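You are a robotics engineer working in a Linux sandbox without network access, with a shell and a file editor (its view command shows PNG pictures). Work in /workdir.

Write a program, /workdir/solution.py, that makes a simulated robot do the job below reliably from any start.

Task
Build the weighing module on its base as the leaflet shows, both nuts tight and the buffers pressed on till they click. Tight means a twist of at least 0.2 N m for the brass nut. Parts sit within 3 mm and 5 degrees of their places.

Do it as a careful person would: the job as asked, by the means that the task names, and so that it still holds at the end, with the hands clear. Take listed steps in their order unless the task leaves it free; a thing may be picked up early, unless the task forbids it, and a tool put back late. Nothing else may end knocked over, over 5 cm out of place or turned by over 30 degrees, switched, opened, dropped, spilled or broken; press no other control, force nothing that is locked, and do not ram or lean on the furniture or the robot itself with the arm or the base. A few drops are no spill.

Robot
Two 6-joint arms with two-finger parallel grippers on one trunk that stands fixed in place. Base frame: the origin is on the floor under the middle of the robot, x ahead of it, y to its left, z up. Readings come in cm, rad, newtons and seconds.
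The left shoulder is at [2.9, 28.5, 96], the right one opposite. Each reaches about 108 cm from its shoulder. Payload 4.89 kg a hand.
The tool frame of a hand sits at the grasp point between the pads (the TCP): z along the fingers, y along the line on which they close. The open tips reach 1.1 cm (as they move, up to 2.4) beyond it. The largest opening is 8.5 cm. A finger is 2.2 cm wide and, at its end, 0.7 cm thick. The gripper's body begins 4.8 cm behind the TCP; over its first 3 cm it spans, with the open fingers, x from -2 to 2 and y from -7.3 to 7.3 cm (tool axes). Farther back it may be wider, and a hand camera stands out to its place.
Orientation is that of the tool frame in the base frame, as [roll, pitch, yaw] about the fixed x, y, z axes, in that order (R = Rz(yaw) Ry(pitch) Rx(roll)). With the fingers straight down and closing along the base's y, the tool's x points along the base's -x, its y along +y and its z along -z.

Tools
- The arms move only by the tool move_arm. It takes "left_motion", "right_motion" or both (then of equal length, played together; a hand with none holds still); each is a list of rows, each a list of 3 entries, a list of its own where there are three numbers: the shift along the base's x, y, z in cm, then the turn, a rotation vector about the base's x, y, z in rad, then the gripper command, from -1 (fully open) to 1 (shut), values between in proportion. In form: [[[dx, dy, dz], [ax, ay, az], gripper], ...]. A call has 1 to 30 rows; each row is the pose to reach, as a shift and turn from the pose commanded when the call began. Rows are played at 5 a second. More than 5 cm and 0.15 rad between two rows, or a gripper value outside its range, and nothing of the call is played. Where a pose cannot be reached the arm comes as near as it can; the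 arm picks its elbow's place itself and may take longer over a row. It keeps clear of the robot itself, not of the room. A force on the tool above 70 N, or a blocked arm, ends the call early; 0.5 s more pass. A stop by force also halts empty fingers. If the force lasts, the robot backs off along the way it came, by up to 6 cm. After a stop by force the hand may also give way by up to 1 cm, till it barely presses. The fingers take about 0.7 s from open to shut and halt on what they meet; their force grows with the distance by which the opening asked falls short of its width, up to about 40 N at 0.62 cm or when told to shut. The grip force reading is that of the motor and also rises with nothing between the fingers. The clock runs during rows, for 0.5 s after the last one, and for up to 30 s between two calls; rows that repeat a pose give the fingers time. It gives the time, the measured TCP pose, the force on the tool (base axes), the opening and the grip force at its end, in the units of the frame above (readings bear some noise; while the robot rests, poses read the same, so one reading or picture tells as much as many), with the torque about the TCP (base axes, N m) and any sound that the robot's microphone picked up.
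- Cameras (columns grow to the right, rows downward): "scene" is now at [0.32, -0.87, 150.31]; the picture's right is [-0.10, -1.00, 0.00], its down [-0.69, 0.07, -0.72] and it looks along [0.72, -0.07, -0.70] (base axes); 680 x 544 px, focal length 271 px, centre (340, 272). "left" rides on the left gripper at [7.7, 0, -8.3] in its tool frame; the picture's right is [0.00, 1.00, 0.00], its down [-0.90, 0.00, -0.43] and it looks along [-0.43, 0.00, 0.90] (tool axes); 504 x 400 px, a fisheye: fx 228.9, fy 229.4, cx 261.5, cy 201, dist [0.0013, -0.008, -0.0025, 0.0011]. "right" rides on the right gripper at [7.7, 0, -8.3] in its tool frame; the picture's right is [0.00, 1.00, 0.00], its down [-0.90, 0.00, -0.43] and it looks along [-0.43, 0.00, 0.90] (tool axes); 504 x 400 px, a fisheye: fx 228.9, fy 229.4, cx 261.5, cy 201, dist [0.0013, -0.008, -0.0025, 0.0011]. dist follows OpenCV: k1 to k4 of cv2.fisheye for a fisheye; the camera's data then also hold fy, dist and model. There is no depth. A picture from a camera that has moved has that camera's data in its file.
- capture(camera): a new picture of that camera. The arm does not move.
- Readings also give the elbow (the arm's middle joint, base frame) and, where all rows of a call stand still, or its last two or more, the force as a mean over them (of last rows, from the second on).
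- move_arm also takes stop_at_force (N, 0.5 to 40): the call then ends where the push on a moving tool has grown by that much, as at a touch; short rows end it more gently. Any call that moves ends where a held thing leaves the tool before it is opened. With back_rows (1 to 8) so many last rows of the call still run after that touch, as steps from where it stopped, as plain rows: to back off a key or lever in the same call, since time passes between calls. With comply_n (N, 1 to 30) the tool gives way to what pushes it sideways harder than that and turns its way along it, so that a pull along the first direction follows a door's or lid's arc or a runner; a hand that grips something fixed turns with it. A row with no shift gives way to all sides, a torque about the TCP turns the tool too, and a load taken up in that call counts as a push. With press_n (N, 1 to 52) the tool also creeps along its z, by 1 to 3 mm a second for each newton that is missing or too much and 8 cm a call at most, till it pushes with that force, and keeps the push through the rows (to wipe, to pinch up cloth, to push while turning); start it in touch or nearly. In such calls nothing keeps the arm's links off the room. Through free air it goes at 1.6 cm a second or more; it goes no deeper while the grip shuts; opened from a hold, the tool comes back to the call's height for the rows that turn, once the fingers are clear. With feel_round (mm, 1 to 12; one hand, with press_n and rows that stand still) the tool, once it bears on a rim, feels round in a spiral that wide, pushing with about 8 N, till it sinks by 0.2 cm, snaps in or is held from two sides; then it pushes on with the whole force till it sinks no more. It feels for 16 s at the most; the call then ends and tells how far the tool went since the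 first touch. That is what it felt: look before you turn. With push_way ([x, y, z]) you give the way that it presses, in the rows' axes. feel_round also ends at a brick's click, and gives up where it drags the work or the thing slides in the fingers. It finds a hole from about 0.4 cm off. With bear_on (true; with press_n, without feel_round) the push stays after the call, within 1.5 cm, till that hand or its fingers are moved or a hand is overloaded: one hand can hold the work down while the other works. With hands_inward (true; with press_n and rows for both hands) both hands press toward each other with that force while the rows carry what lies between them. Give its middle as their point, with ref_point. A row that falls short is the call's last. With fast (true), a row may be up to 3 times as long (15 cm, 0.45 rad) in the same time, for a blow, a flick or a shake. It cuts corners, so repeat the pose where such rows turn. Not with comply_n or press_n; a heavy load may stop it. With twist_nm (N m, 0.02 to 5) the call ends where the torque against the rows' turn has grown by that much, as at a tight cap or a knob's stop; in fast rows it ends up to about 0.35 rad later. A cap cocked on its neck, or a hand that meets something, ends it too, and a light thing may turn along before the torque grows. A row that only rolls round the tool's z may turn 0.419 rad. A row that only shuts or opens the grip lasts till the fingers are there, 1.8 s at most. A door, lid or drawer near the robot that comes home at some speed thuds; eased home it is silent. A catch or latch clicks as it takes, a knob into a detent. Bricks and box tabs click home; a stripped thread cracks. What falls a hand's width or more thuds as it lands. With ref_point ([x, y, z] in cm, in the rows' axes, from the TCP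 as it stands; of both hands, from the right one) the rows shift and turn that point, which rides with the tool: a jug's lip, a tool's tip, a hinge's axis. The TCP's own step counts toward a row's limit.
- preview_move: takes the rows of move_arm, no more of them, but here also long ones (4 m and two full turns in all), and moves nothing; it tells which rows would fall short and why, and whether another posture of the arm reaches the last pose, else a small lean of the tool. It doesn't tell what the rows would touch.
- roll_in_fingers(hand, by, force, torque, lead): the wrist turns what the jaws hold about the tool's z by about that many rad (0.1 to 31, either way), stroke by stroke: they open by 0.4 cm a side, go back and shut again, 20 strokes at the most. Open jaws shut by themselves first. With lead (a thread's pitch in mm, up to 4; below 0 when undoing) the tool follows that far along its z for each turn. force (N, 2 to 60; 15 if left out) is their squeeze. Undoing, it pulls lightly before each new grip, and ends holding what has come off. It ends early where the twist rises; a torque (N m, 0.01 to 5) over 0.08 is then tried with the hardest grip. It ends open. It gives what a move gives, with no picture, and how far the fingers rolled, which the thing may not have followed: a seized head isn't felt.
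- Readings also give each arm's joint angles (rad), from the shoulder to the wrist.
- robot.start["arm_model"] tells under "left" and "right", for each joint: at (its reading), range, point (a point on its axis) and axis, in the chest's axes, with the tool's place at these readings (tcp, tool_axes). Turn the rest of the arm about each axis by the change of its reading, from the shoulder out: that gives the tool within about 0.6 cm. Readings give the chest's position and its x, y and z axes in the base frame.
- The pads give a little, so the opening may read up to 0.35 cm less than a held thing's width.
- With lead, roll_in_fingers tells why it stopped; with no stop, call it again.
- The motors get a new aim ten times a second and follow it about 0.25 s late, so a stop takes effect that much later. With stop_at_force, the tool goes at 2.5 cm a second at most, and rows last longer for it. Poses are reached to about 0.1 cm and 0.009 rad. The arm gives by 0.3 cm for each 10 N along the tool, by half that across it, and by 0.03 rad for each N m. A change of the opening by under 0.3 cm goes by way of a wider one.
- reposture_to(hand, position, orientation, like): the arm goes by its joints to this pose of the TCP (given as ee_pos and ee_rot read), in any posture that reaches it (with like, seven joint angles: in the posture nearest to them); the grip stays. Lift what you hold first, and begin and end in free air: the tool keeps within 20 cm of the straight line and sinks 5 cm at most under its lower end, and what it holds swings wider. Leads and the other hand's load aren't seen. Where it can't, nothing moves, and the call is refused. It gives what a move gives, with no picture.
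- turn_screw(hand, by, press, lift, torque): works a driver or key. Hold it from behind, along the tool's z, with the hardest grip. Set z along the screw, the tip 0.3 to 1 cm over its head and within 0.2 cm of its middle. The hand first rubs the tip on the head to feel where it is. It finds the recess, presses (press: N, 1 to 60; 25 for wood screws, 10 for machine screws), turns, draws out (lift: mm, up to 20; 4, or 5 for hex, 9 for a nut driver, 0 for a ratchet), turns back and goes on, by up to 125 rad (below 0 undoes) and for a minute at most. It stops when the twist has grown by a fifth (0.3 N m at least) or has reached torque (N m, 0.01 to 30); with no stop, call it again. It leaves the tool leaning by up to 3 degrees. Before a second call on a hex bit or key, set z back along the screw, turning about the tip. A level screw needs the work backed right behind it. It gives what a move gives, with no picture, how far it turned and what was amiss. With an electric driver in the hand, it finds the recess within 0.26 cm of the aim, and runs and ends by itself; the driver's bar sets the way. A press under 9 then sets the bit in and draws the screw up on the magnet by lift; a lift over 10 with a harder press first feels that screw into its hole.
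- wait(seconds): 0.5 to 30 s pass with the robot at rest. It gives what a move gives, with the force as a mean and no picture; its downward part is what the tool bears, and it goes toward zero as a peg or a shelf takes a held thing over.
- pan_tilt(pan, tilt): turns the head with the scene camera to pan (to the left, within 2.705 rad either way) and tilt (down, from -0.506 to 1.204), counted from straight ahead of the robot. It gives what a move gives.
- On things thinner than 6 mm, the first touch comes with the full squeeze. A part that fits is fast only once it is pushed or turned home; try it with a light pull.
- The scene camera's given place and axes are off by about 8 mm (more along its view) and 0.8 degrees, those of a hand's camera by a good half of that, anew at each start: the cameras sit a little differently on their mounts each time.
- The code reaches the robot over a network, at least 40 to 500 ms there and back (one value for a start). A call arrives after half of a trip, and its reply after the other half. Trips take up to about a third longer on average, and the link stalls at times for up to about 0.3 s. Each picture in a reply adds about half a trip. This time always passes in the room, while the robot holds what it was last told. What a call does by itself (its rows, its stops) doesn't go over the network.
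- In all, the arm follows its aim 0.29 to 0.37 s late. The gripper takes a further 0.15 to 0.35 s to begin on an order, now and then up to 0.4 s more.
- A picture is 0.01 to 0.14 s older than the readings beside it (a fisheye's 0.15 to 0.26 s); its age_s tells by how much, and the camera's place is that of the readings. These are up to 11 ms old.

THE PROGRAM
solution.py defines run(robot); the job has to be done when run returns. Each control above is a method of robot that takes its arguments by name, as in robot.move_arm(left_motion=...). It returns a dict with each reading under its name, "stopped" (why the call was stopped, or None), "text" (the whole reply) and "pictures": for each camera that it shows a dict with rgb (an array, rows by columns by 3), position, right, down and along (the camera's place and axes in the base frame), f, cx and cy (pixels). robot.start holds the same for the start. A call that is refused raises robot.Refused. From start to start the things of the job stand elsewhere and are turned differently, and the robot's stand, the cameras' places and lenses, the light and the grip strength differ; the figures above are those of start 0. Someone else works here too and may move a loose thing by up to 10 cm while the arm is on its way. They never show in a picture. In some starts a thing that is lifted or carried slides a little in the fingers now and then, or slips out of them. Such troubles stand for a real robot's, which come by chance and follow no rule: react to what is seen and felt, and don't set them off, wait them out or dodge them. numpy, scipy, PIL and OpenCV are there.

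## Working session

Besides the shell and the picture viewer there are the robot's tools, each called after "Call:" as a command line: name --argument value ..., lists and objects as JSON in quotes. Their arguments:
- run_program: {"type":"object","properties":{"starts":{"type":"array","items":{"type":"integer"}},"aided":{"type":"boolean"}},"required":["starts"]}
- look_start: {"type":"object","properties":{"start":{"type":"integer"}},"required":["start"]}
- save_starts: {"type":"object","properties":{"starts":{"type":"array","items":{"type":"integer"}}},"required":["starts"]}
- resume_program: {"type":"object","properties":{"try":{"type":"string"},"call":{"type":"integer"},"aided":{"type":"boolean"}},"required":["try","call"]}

Start 0 reads:
time: 0.0
left_ee_pos: [53.26, 17.48, 106.89]
left_ee_rot: [-3.141, 0.0, 3.141]
left_ft_force: [1.0, 0.2, -0.4]
left_moment: [0.03, 0.0, 0.01]
left_grip_width: 8.52
left_gripper_force: 0.0
left_joint angles: [0.223, 0.072, 0.0, 1.688, 1.758, 1.571, 0.223]
left_elbow: [8.94, 40.67, 138.34]
right_ee_pos: [57.03, -29.94, 99.1]
right_ee_rot: [-3.142, 0.0, 3.141]
right_ft_force: [0.2, -0.1, 1.0]
right_moment: [-0.01, 0.0, -0.01]
right_grip_width: 8.52
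right_gripper_force: 0.0
right_joint angles: [-0.026, 0.105, 0.0, 1.857, 1.962, 1.571, -0.026]
right_elbow: [10.31, -41.22, 138.4]
chest position: [0.01, 0.01, 96.01]
chest axes: [[1.0, 0.0, 0.0], [0.0, 1.0, 0.0], [0.0, 0.0, 1.0]]
head pan, tilt: [-0.098, 0.768]
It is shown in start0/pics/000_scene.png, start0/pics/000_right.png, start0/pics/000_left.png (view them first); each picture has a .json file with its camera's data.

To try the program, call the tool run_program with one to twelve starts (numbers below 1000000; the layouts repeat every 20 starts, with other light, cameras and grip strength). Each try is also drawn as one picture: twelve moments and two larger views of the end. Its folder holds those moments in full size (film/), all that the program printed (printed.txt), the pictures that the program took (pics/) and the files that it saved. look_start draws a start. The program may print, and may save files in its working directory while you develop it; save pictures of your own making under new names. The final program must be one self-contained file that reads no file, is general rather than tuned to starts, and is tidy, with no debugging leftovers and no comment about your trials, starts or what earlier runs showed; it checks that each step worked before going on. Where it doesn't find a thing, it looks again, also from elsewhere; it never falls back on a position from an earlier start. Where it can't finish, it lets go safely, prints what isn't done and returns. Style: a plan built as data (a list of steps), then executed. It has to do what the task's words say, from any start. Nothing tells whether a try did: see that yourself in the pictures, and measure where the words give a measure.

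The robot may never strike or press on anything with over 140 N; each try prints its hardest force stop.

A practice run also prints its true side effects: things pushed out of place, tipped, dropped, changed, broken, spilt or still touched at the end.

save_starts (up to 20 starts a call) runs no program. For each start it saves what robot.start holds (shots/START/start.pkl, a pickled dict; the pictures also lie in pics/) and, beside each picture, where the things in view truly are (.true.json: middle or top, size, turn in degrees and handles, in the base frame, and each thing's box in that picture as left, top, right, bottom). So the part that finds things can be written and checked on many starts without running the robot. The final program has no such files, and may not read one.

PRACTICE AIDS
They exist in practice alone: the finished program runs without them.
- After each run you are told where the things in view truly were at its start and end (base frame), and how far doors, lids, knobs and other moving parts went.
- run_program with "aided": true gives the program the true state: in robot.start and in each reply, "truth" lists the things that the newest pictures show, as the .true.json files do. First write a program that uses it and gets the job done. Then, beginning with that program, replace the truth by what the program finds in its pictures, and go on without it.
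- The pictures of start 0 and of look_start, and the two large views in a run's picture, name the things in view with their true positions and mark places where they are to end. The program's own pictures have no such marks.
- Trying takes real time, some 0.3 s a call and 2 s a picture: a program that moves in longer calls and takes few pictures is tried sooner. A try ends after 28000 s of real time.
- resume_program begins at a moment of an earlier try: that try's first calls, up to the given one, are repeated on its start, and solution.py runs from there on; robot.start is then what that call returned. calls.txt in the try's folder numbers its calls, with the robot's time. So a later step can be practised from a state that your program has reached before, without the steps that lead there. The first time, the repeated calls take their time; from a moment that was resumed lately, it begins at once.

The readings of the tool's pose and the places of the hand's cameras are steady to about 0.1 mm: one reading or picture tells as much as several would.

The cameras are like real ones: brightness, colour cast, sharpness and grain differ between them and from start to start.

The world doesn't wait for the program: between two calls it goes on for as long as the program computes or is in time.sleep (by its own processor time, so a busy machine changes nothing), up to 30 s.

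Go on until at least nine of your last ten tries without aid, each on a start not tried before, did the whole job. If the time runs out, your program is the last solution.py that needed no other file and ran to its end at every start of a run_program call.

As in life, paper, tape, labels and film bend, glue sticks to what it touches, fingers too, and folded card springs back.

```bash
cd /workdir && ls -laR . | head -60 && cat start0/pics/*.json
```

```text
.:
total 16
drwxr-xr-x  4 agent agent 4096 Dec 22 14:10 .
drwxr-xr-x 22 root  root  4096 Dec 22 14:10 ..
drwxr-xr-x  2 agent agent 4096 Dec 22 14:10 pics
drwxr-xr-x  3 agent agent 4096 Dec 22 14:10 start0

./pics:
total 8
drwxr-xr-x 2 agent agent 4096 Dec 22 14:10 .
drwxr-xr-x 4 agent agent 4096 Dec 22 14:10 ..

./start0:
total 12
drwxr-xr-x 3 agent agent 4096 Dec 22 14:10 .
drwxr-xr-x 4 agent agent 4096 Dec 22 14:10 ..
drwxr-xr-x 2 agent agent 4096 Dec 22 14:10 pics

./start0/pics:
total 996
drwxr-xr-x 2 agent agent   4096 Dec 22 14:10 .
drwxr-xr-x 3 agent agent   4096 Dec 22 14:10 ..
-rw-r--r-- 1 agent agent    267 Jan  1  1970 000_left.json
-rw-r--r-- 1 agent agent 275016 Jan  1  1970 000_left.png
-rw-r--r-- 1 agent agent    268 Jan  1  1970 000_right.json
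-rw-r--r-- 1 agent agent 262638 Jan  1  1970 000_right.png
-rw-r--r-- 1 agent agent    196 Jan  1  1970 000_scene.json
-rw-r--r-- 1 agent agent 451223 Jan  1  1970 000_scene.png
{"position": [45.59, 17.52, 115.2], "right": [-0.0002, 1.0, 0.001], "down": [0.9019, -0.0003, 0.4318], "along": [0.4318, 0.001, -0.9019], "f": 228.9, "cx": 261.5, "cy": 201.0, "fy": 229.4, "dist": [0.0013, -0.008, -0.0025, 0.0011], "model": "fisheye", "age_s": 0.226}{"position": [49.36, -29.95, 107.43], "right": [0.0004, 1.0, 0.0008], "down": [0.9018, -0.0007, 0.432], "along": [0.432, 0.0005, -0.9018], "f": 228.9, "cx": 261.5, "cy": 201.0, "fy": 229.4, "dist": [0.0013, -0.008, -0.0025, 0.0011], "model": "fisheye", "age_s": 0.155}{"position": [0.32, -0.87, 150.31], "right": [-0.0971, -0.9953, 0.0], "down": [-0.6918, 0.0675, -0.7189], "along": [0.7155, -0.0698, -0.6951], "f": 271.4, "cx": 340.0, "cy": 272.0, "age_s": 0.051}
```

View /workdir/start0/pics/000_scene.png

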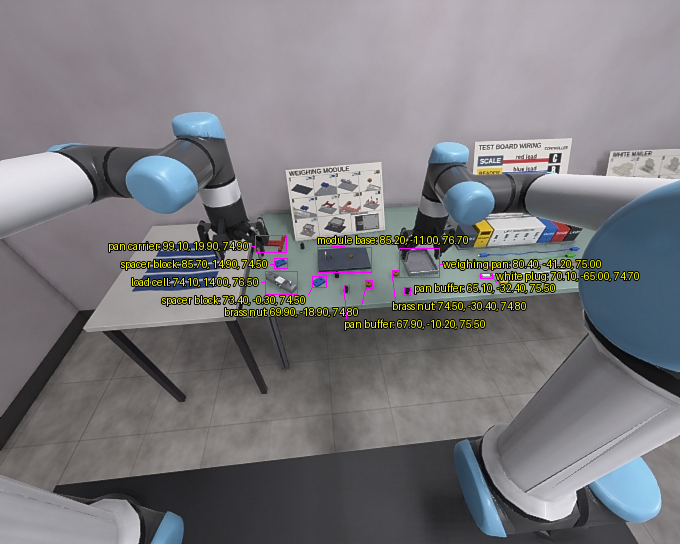

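View /workdir/start0/pics/000_right.png

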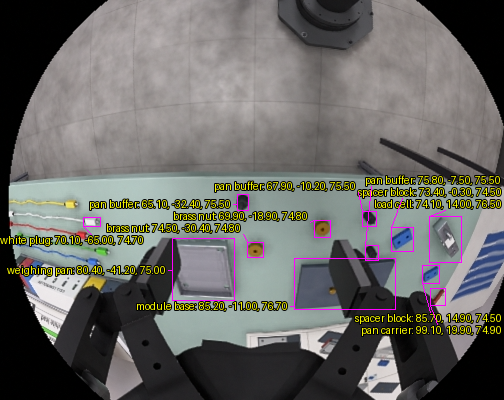

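View /workdir/start0/pics/000_left.png

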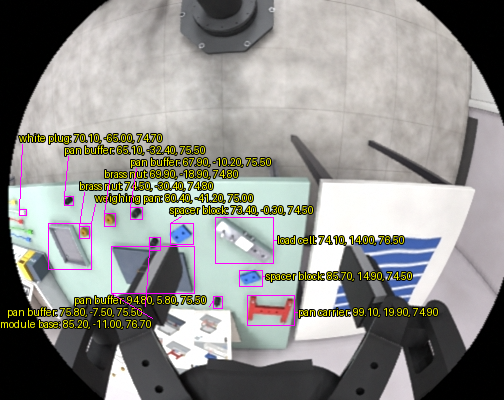

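Call:
save_starts --starts '[0,1,2,3,4,5,6,7,8,9,10,11,12,13,14,15,16,17,18,19]'

```text
shots/0: start.pkl, pics/000_scene.true.json, pics/000_right.true.json, pics/000_left.true.json
shots/1: start.pkl, pics/000_scene.true.json, pics/000_right.true.json, pics/000_left.true.json
shots/2: start.pkl, pics/000_scene.true.json, pics/000_right.true.json, pics/000_left.true.json
shots/3: start.pkl, pics/000_scene.true.json, pics/000_right.true.json, pics/000_left.true.json
shots/4: start.pkl, pics/000_scene.true.json, pics/000_right.true.json, pics/000_left.true.json
shots/5: start.pkl, pics/000_scene.true.json, pics/000_right.true.json, pics/000_left.true.json
shots/6: start.pkl, pics/000_scene.true.json, pics/000_right.true.json, pics/000_left.true.json
shots/7: start.pkl, pics/000_scene.true.json, pics/000_right.true.json, pics/000_left.true.json
shots/8: start.pkl, pics/000_scene.true.json, pics/000_right.true.json, pics/000_left.true.json
shots/9: start.pkl, pics/000_scene.true.json, pics/000_right.true.json, pics/000_left.true.json
shots/10: start.pkl, pics/000_scene.true.json, pics/000_right.true.json, pics/000_left.true.json
shots/11: start.pkl, pics/000_scene.true.json, pics/000_right.true.json, pics/000_left.true.json
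shots/12: start.pkl, pics/000_scene.true.json, pics/000_right.true.json, pics/000_left.true.json
shots/13: start.pkl, pics/000_scene.true.json, pics/000_right.true.json, pics/000_left.true.json
shots/14: start.pkl, pics/000_scene.true.json, pics/000_right.true.json, pics/000_left.true.json
shots/15: start.pkl, pics/000_scene.true.json, pics/000_right.true.json, pics/000_left.true.json
shots/16: start.pkl, pics/000_scene.true.json, pics/000_right.true.json, pics/000_left.true.json
shots/17: start.pkl, pics/000_scene.true.json, pics/000_right.true.json, pics/000_left.true.json
shots/18: start.pkl, pics/000_scene.true.json, pics/000_right.true.json, pics/000_left.true.json
shots/19: start.pkl, pics/000_scene.true.json, pics/000_right.true.json, pics/000_left.true.json
```

```bash
cd /workdir && nproc && free -g && python3 -c "import cv2,numpy,scipy,sys;print(cv2.__version__,numpy.__version__,scipy.__version__,sys.version)"; pip list 2>/dev/null
```

```text
2
               total        used        free      shared  buff/cache   available
Mem:               3           0           3           0           0           3
Swap:              0           0           0
4.12.0 2.3.5 1.16.1 3.13.15 (main, Aug  5 2026, 12:25:43) [GCC 15.3.0]
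```

```bash
cd /workdir && ls -R shots/0 && for c in scene right left; do python3 -c "
import json,sys
d=json.load(open('shots/0/pics/000_$c.true.json'))
print(type(d))
for t in (d if isinstance(d,list) else d.items()): print(t)
"; done; python3 -c "
import pickle
d=pickle.load(open('shots/0/start.pkl','rb'))
for k,v in d.items():
    if k=='pictures':
        for c,p in v.items(): print(c,{a:(b if a!='rgb' else b.shape) for a,b in p.items()})
    else: print(k,':',v)
"
```

```text
shots/0:
pics
start.pkl

shots/0/pics:
000_left.json
000_left.png
000_left.true.json
000_right.json
000_right.png
000_right.true.json
000_scene.json
000_scene.png
000_scene.true.json
<class 'dict'>
('time_s', 0.0)
('things', [{'name': 'spacer block', 'centre': [85.7, 14.9, 74.5], 'size': [4.4, 3.0, 1.0], 'yaw': 116.0, 'tilt': 0, 'foot_top_z': [74.0, 75.0], 'box': [274, 258, 287, 268]}, {'name': 'load cell', 'centre': [74.1, 14.0, 76.5], 'size': [13.4, 3.0, 5.1], 'yaw': -130.0, 'tilt': 0, 'foot_top_z': [74.0, 79.1], 'box': [265, 271, 297, 294]}, {'name': 'spacer block', 'centre': [73.4, -0.3, 74.5], 'size': [4.4, 3.0, 1.0], 'yaw': -56.0, 'tilt': 0, 'foot_top_z': [74.0, 75.0], 'box': [312, 276, 326, 287]}, {'name': 'pan carrier', 'centre': [99.1, 19.9, 74.9], 'size': [11.6, 10.8, 1.9], 'yaw': 83.0, 'tilt': 0, 'foot_top_z': [74.0, 75.9], 'box': [255, 235, 286, 252]}, {'name': 'weighing pan', 'centre': [80.4, -41.2, 75.0], 'size': [14.0, 12.0, 2.0], 'yaw': -178.0, 'tilt': 0, 'foot_top_z': [74.0, 76.0], 'box': [399, 248, 439, 277]}, {'name': 'brass nut', 'centre': [74.5, -30.4, 74.8], 'size': [2.7, 2.7, 1.6], 'yaw': -87.0, 'tilt': 0, 'foot_top_z': [74.0, 75.6], 'box': [392, 270, 399, 277]}, {'name': 'brass nut', 'centre': [69.9, -18.9, 74.8], 'size': [2.7, 2.7, 1.6], 'yaw': -58.0, 'tilt': 0, 'foot_top_z':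 [74.0, 75.6], 'box': [365, 280, 372, 288]}, {'name': 'pan buffer', 'centre': [94.8, 5.8, 75.5], 'size': [1.8, 1.8, 3.1], 'yaw': 69.0, 'tilt': 0, 'foot_top_z': [74.0, 77.1]}, {'name': 'pan buffer', 'centre': [75.8, -7.5, 75.5], 'size': [1.8, 1.8, 3.1], 'yaw': -76.0, 'tilt': 0, 'foot_top_z': [74.0, 77.1]}, {'name': 'pan buffer', 'centre': [67.9, -10.2, 75.5], 'size': [1.8, 1.8, 3.1], 'yaw': -147.0, 'tilt': 0, 'foot_top_z': [74.0, 77.1], 'box': [344, 285, 349, 293]}, {'name': 'pan buffer', 'centre': [65.1, -32.4, 75.5], 'size': [1.8, 1.8, 3.1], 'yaw': 86.0, 'tilt': 0, 'foot_top_z': [74.0, 77.1], 'box': [404, 287, 410, 295]}, {'name': 'module base', 'centre': [85.2, -11.0, 76.7], 'size': [21.0, 13.0, 5.5], 'yaw': -90.0, 'tilt': 0, 'foot_top_z': [74.0, 79.5], 'box': [317, 247, 371, 272]}, {'name': 'white plug', 'centre': [70.1, -65.0, 74.7], 'size': [1.4, 1.4, 5.0], 'yaw': -90.0, 'tilt': 90, 'foot_top_z': [74.0, 75.4], 'box': [480, 273, 492, 278]}])
<class 'dict'>
('time_s', 0.0)
('things', [{'name': 'spacer block', 'centre': [85.7, 14.9, 74.5], 'size': [4.4, 3.0, 1.0], 'yaw': 116.0, 'tilt': 0, 'foot_top_z': [74.0, 75.0], 'box': [422, 265, 439, 283]}, {'name': 'load cell', 'centre': [74.1, 14.0, 76.5], 'size': [13.4, 3.0, 5.1], 'yaw': -130.0, 'tilt': 0, 'foot_top_z': [74.0, 79.1], 'box': [429, 216, 461, 262]}, {'name': 'spacer block', 'centre': [73.4, -0.3, 74.5], 'size': [4.4, 3.0, 1.0], 'yaw': -56.0, 'tilt': 0, 'foot_top_z': [74.0, 75.0], 'box': [391, 227, 413, 251]}, {'name': 'pan carrier', 'centre': [99.1, 19.9, 74.9], 'size': [11.6, 10.8, 1.9], 'yaw': 83.0, 'tilt': 0, 'foot_top_z': [74.0, 75.9], 'box': [430, 288, 445, 305]}, {'name': 'weighing pan', 'centre': [80.4, -41.2, 75.0], 'size': [14.0, 12.0, 2.0], 'yaw': -178.0, 'tilt': 0, 'foot_top_z': [74.0, 76.0], 'box': [172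, 238, 234, 300]}, {'name': 'brass nut', 'centre': [74.5, -30.4, 74.8], 'size': [2.7, 2.7, 1.6], 'yaw': -87.0, 'tilt': 0, 'foot_top_z': [74.0, 75.6], 'box': [247, 242, 263, 257]}, {'name': 'brass nut', 'centre': [69.9, -18.9, 74.8], 'size': [2.7, 2.7, 1.6], 'yaw': -58.0, 'tilt': 0, 'foot_top_z': [74.0, 75.6], 'box': [314, 220, 330, 237]}, {'name': 'pan buffer', 'centre': [94.8, 5.8, 75.5], 'size': [1.8, 1.8, 3.1], 'yaw': 69.0, 'tilt': 0, 'foot_top_z': [74.0, 77.1]}, {'name': 'pan buffer', 'centre': [75.8, -7.5, 75.5], 'size': [1.8, 1.8, 3.1], 'yaw': -76.0, 'tilt': 0, 'foot_top_z': [74.0, 77.1], 'box': [365, 245, 378, 260]}, {'name': 'pan buffer', 'centre': [67.9, -10.2, 75.5], 'size': [1.8, 1.8, 3.1], 'yaw': -147.0, 'tilt': 0, 'foot_top_z': [74.0, 77.1], 'box': [362, 211, 376, 226]}, {'name': 'pan buffer', 'centre': [65.1, -32.4, 75.5], 'size': [1.8, 1.8, 3.1], 'yaw': 86.0, 'tilt': 0, 'foot_top_z': [74.0, 77.1], 'box': [237, 194, 248, 210]}, {'name': 'module base', 'centre': [85.2, -11.0, 76.7], 'size': [21.0, 13.0, 5.5], 'yaw': -90.0, 'tilt': 0, 'foot_top_z': [74.0, 79.5], 'box': [294, 258, 395, 309]}, {'name': 'white plug', 'centre': [70.1, -65.0, 74.7], 'size': [1.4, 1.4, 5.0], 'yaw': -90.0, 'tilt': 90, 'foot_top_z': [74.0, 75.4], 'box': [83, 217, 100, 226]}])
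<class 'dict'>
('time_s', 0.0)
('things', [{'name': 'spacer block', 'centre': [85.7, 14.9, 74.5], 'size': [4.4, 3.0, 1.0], 'yaw': 116.0, 'tilt': 0, 'foot_top_z': [74.0, 75.0], 'box': [239, 270, 262, 286]}, {'name': 'load cell', 'centre': [74.1, 14.0, 76.5], 'size': [13.4, 3.0, 5.1], 'yaw': -130.0, 'tilt': 0, 'foot_top_z': [74.0, 79.1], 'box': [215, 217, 273, 263]}, {'name': 'spacer block', 'centre': [73.4, -0.3, 74.5], 'size': [4.4, 3.0, 1.0], 'yaw': -56.0, 'tilt': 0, 'foot_top_z': [74.0, 75.0], 'box': [170, 223, 193, 244]}, {'name': 'pan carrier', 'centre': [99.1, 19.9, 74.9], 'size': [11.6, 10.8, 1.9], 'yaw': 83.0, 'tilt': 0, 'foot_top_z': [74.0, 75.9], 'box': [247, 295, 294, 325]}, {'name': 'weighing pan', 'centre': [80.4, -41.2, 75.0], 'size': [14.0, 12.0, 2.0], 'yaw': -178.0, 'tilt': 0, 'foot_top_z': [74.0, 76.0], 'box': [48, 223, 91, 269]}, {'name': 'brass nut', 'centre': [74.5, -30.4, 74.8], 'size': [2.7, 2.7, 1.6], 'yaw': -87.0, 'tilt': 0, 'foot_top_z': [74.0, 75.6], 'box': [79, 226, 89, 238]}, {'name': 'brass nut', 'centre': [69.9, -18.9, 74.8], 'size': [2.7, 2.7, 1.6], 'yaw': -58.0, 'tilt': 0, 'foot_top_z': [74.0, 75.6], 'box': [104, 213, 115, 226]}, {'name': 'pan buffer', 'centre': [94.8, 5.8, 75.5], 'size': [1.8, 1.8, 3.1], 'yaw': 69.0, 'tilt': 0, 'foot_top_z': [74.0, 77.1], 'box': [213, 296, 222, 308]}, {'name': 'pan buffer', 'centre': [75.8, -7.5, 75.5], 'size': [1.8, 1.8, 3.1], 'yaw': -76.0, 'tilt': 0, 'foot_top_z': [74.0, 77.1], 'box': [149, 237, 160, 250]}, {'name': 'pan buffer', 'centre': [67.9, -10.2, 75.5], 'size': [1.8, 1.8, 3.1], 'yaw': -147.0, 'tilt': 0, 'foot_top_z': [74.0, 77.1], 'box': [130, 207, 142, 219]}, {'name': 'pan buffer', 'centre': [65.1, -32.4, 75.5], 'size': [1.8, 1.8, 3.1], 'yaw': 86.0, 'tilt': 0, 'foot_top_z': [74.0, 77.1], 'box': [64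, 196, 73, 205]}, {'name': 'module base', 'centre': [85.2, -11.0, 76.7], 'size': [21.0, 13.0, 5.5], 'yaw': -90.0, 'tilt': 0, 'foot_top_z': [74.0, 79.5], 'box': [111, 246, 194, 293]}, {'name': 'white plug', 'centre': [70.1, -65.0, 74.7], 'size': [1.4, 1.4, 5.0], 'yaw': -90.0, 'tilt': 90, 'foot_top_z': [74.0, 75.4], 'box': [19, 209, 26, 215]}])
stopped : None
text : time: 0.0
left_ee_pos: [53.26, 17.48, 106.89]
left_ee_rot: [-3.141, 0.0, 3.141]
left_ft_force: [1.0, 0.2, -0.4]
left_moment: [0.03, 0.0, 0.01]
left_grip_width: 8.52
left_gripper_force: 0.0
left_joint angles: [0.223, 0.072, 0.0, 1.688, 1.758, 1.571, 0.223]
left_elbow: [8.94, 40.67, 138.34]
right_ee_pos: [57.03, -29.94, 99.1]
right_ee_rot: [-3.142, 0.0, 3.141]
right_ft_force: [0.2, -0.1, 1.0]
right_moment: [-0.01, 0.0, -0.01]
right_grip_width: 8.52
right_gripper_force: 0.0
right_joint angles: [-0.026, 0.105, 0.0, 1.857, 1.962, 1.571, -0.026]
right_elbow: [10.31, -41.22, 138.4]
chest position: [0.01, 0.01, 96.01]
chest axes: [[1.0, 0.0, 0.0], [0.0, 1.0, 0.0], [0.0, 0.0, 1.0]]
head pan, tilt: [-0.098, 0.768]
time : 0.0
left_ee_pos : [53.26, 17.48, 106.89]
left_ee_rot : [-3.141, 0.0, 3.141]
left_ft_force : [1.0, 0.2, -0.4]
left_moment : [0.03, 0.0, 0.01]
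left_grip_width : 8.52
left_gripper_force : 0.0
left_joint angles : [0.223, 0.072, 0.0, 1.688, 1.758, 1.571, 0.223]
left_elbow : [8.94, 40.67, 138.34]
right_ee_pos : [57.03, -29.94, 99.1]
right_ee_rot : [-3.142, 0.0, 3.141]
right_ft_force : [0.2, -0.1, 1.0]
right_moment : [-0.01, 0.0, -0.01]
right_grip_width : 8.52
right_gripper_force : 0.0
right_joint angles : [-0.026, 0.105, 0.0, 1.857, 1.962, 1.571, -0.026]
right_elbow : [10.31, -41.22, 138.4]
chest position : [0.01, 0.01, 96.01]
chest axes : [[1.0, 0.0, 0.0], [0.0, 1.0, 0.0], [0.0, 0.0, 1.0]]
head pan, tilt : [-0.098, 0.768]
scene {'position': array([  0.32,  -0.87, 150.31]), 'right': array([-0.0971, -0.9953,  0.    ]), 'down': array([-0.6918,  0.0675, -0.7189]), 'along': array([ 0.7155, -0.0698, -0.6951]), 'f': 271.4, 'cx': 340.0, 'cy': 272.0, 'age_s': 0.051, 'rgb': (544, 680, 3)}
right {'position': array([ 49.36, -29.95, 107.43]), 'right': array([4.e-04, 1.e+00, 8.e-04]), 'down': array([ 9.018e-01, -7.000e-04,  4.320e-01]), 'along': array([ 4.320e-01,  5.000e-04, -9.018e-01]), 'f': 228.9, 'cx': 261.5, 'cy': 201.0, 'fy': 229.4, 'dist': array([ 0.0013, -0.008 , -0.0025,  0.0011]), 'model': 'fisheye', 'age_s': 0.155, 'rgb': (400, 504, 3)}
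left {'position': array([ 45.59,  17.52, 115.2 ]), 'right': array([-2.e-04,  1.e+00,  1.e-03]), 'down': array([ 9.019e-01, -3.000e-04,  4.318e-01]), 'along': array([ 0.4318,  0.001 , -0.9019]), 'f': 228.9, 'cx': 261.5, 'cy': 201.0, 'fy': 229.4, 'dist': array([ 0.0013, -0.008 , -0.0025,  0.0011]), 'model': 'fisheye', 'age_s': 0.226, 'rgb': (400, 504, 3)}
arm_model : {'left': {'at': [0.22393, 0.07069, 0.0, 1.68704, 1.75772, 1.5708, 0.22393], 'range': [[-2.96706, 2.96706], [-1.65806, 1.95477], [0.0, 0.0], [0.03491, 2.86234], [-1.15192, 4.76475], [-2.96706, 2.96706], [-3.05433, 3.05433]], 'point': [[6.0, 42.0, 0.0], [2.94, 28.54, 0.0], [2.94, 28.54, 0.0], [8.78, 40.65, 42.39], [46.33, 32.1, 35.1], [43.51, 19.71, 35.1], [53.26, 17.49, 25.1]], 'axis': [[0.0, 0.0, -1.0], [0.2221, 0.975, 0.0], [0.0, 0.0, 0.0], [0.2221, 0.975, 0.0], [-0.2221, -0.975, 0.0], [0.975, -0.2221, -0.0001], [0.0001, 0.0001, 1.0]], 'slides': [False, False, False, False, False, False, False], 'tcp': [53.26, 17.49, 10.9], 'tool_axes': [[-1.0, 0.0, 0.0001], [0.0, 1.0, -0.0001], [-0.0001, -0.0001, -1.0]]}, 'right': {'at': [-0.02618, 0.10524, 0.0, 1.8572, 1.96262, 1.5708, -0.02601], 'range': [[-2.96706, 2.96706], [-1.65806, 1.95477], [0.0, 0.0], [0.03491, 2.86234], [-1.15192, 4.76475], [-2.96706, 2.96706], [-3.05433, 3.05433]], 'point': [[6.0, -42.0, 0.0], [6.36, -28.2, 0.0], [6.36, -28.2, 0.0], [10.48, -41.42, 42.26], [46.7, -42.36, 27.3], [47.03, -29.67, 27.3], [57.03, -29.93, 17.3]], 'axis': [[0.0, 0.0, 1.0], [0.0261, 0.9997, 0.0], [0.0, 0.0, 0.0], [0.0261, 0.9997, 0.0], [-0.0261, -0.9997, 0.0], [-0.9997, 0.0261, -0.0001], [0.0001, 0.0, -1.0]], 'slides': [False, False, False, False, False, False, False], 'tcp': [57.03, -29.93, 3.1], 'tool_axes': [[-1.0, 0.0, -0.0001], [0.0, 1.0, 0.0], [0.0001, 0.0, -1.0]]}}
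```

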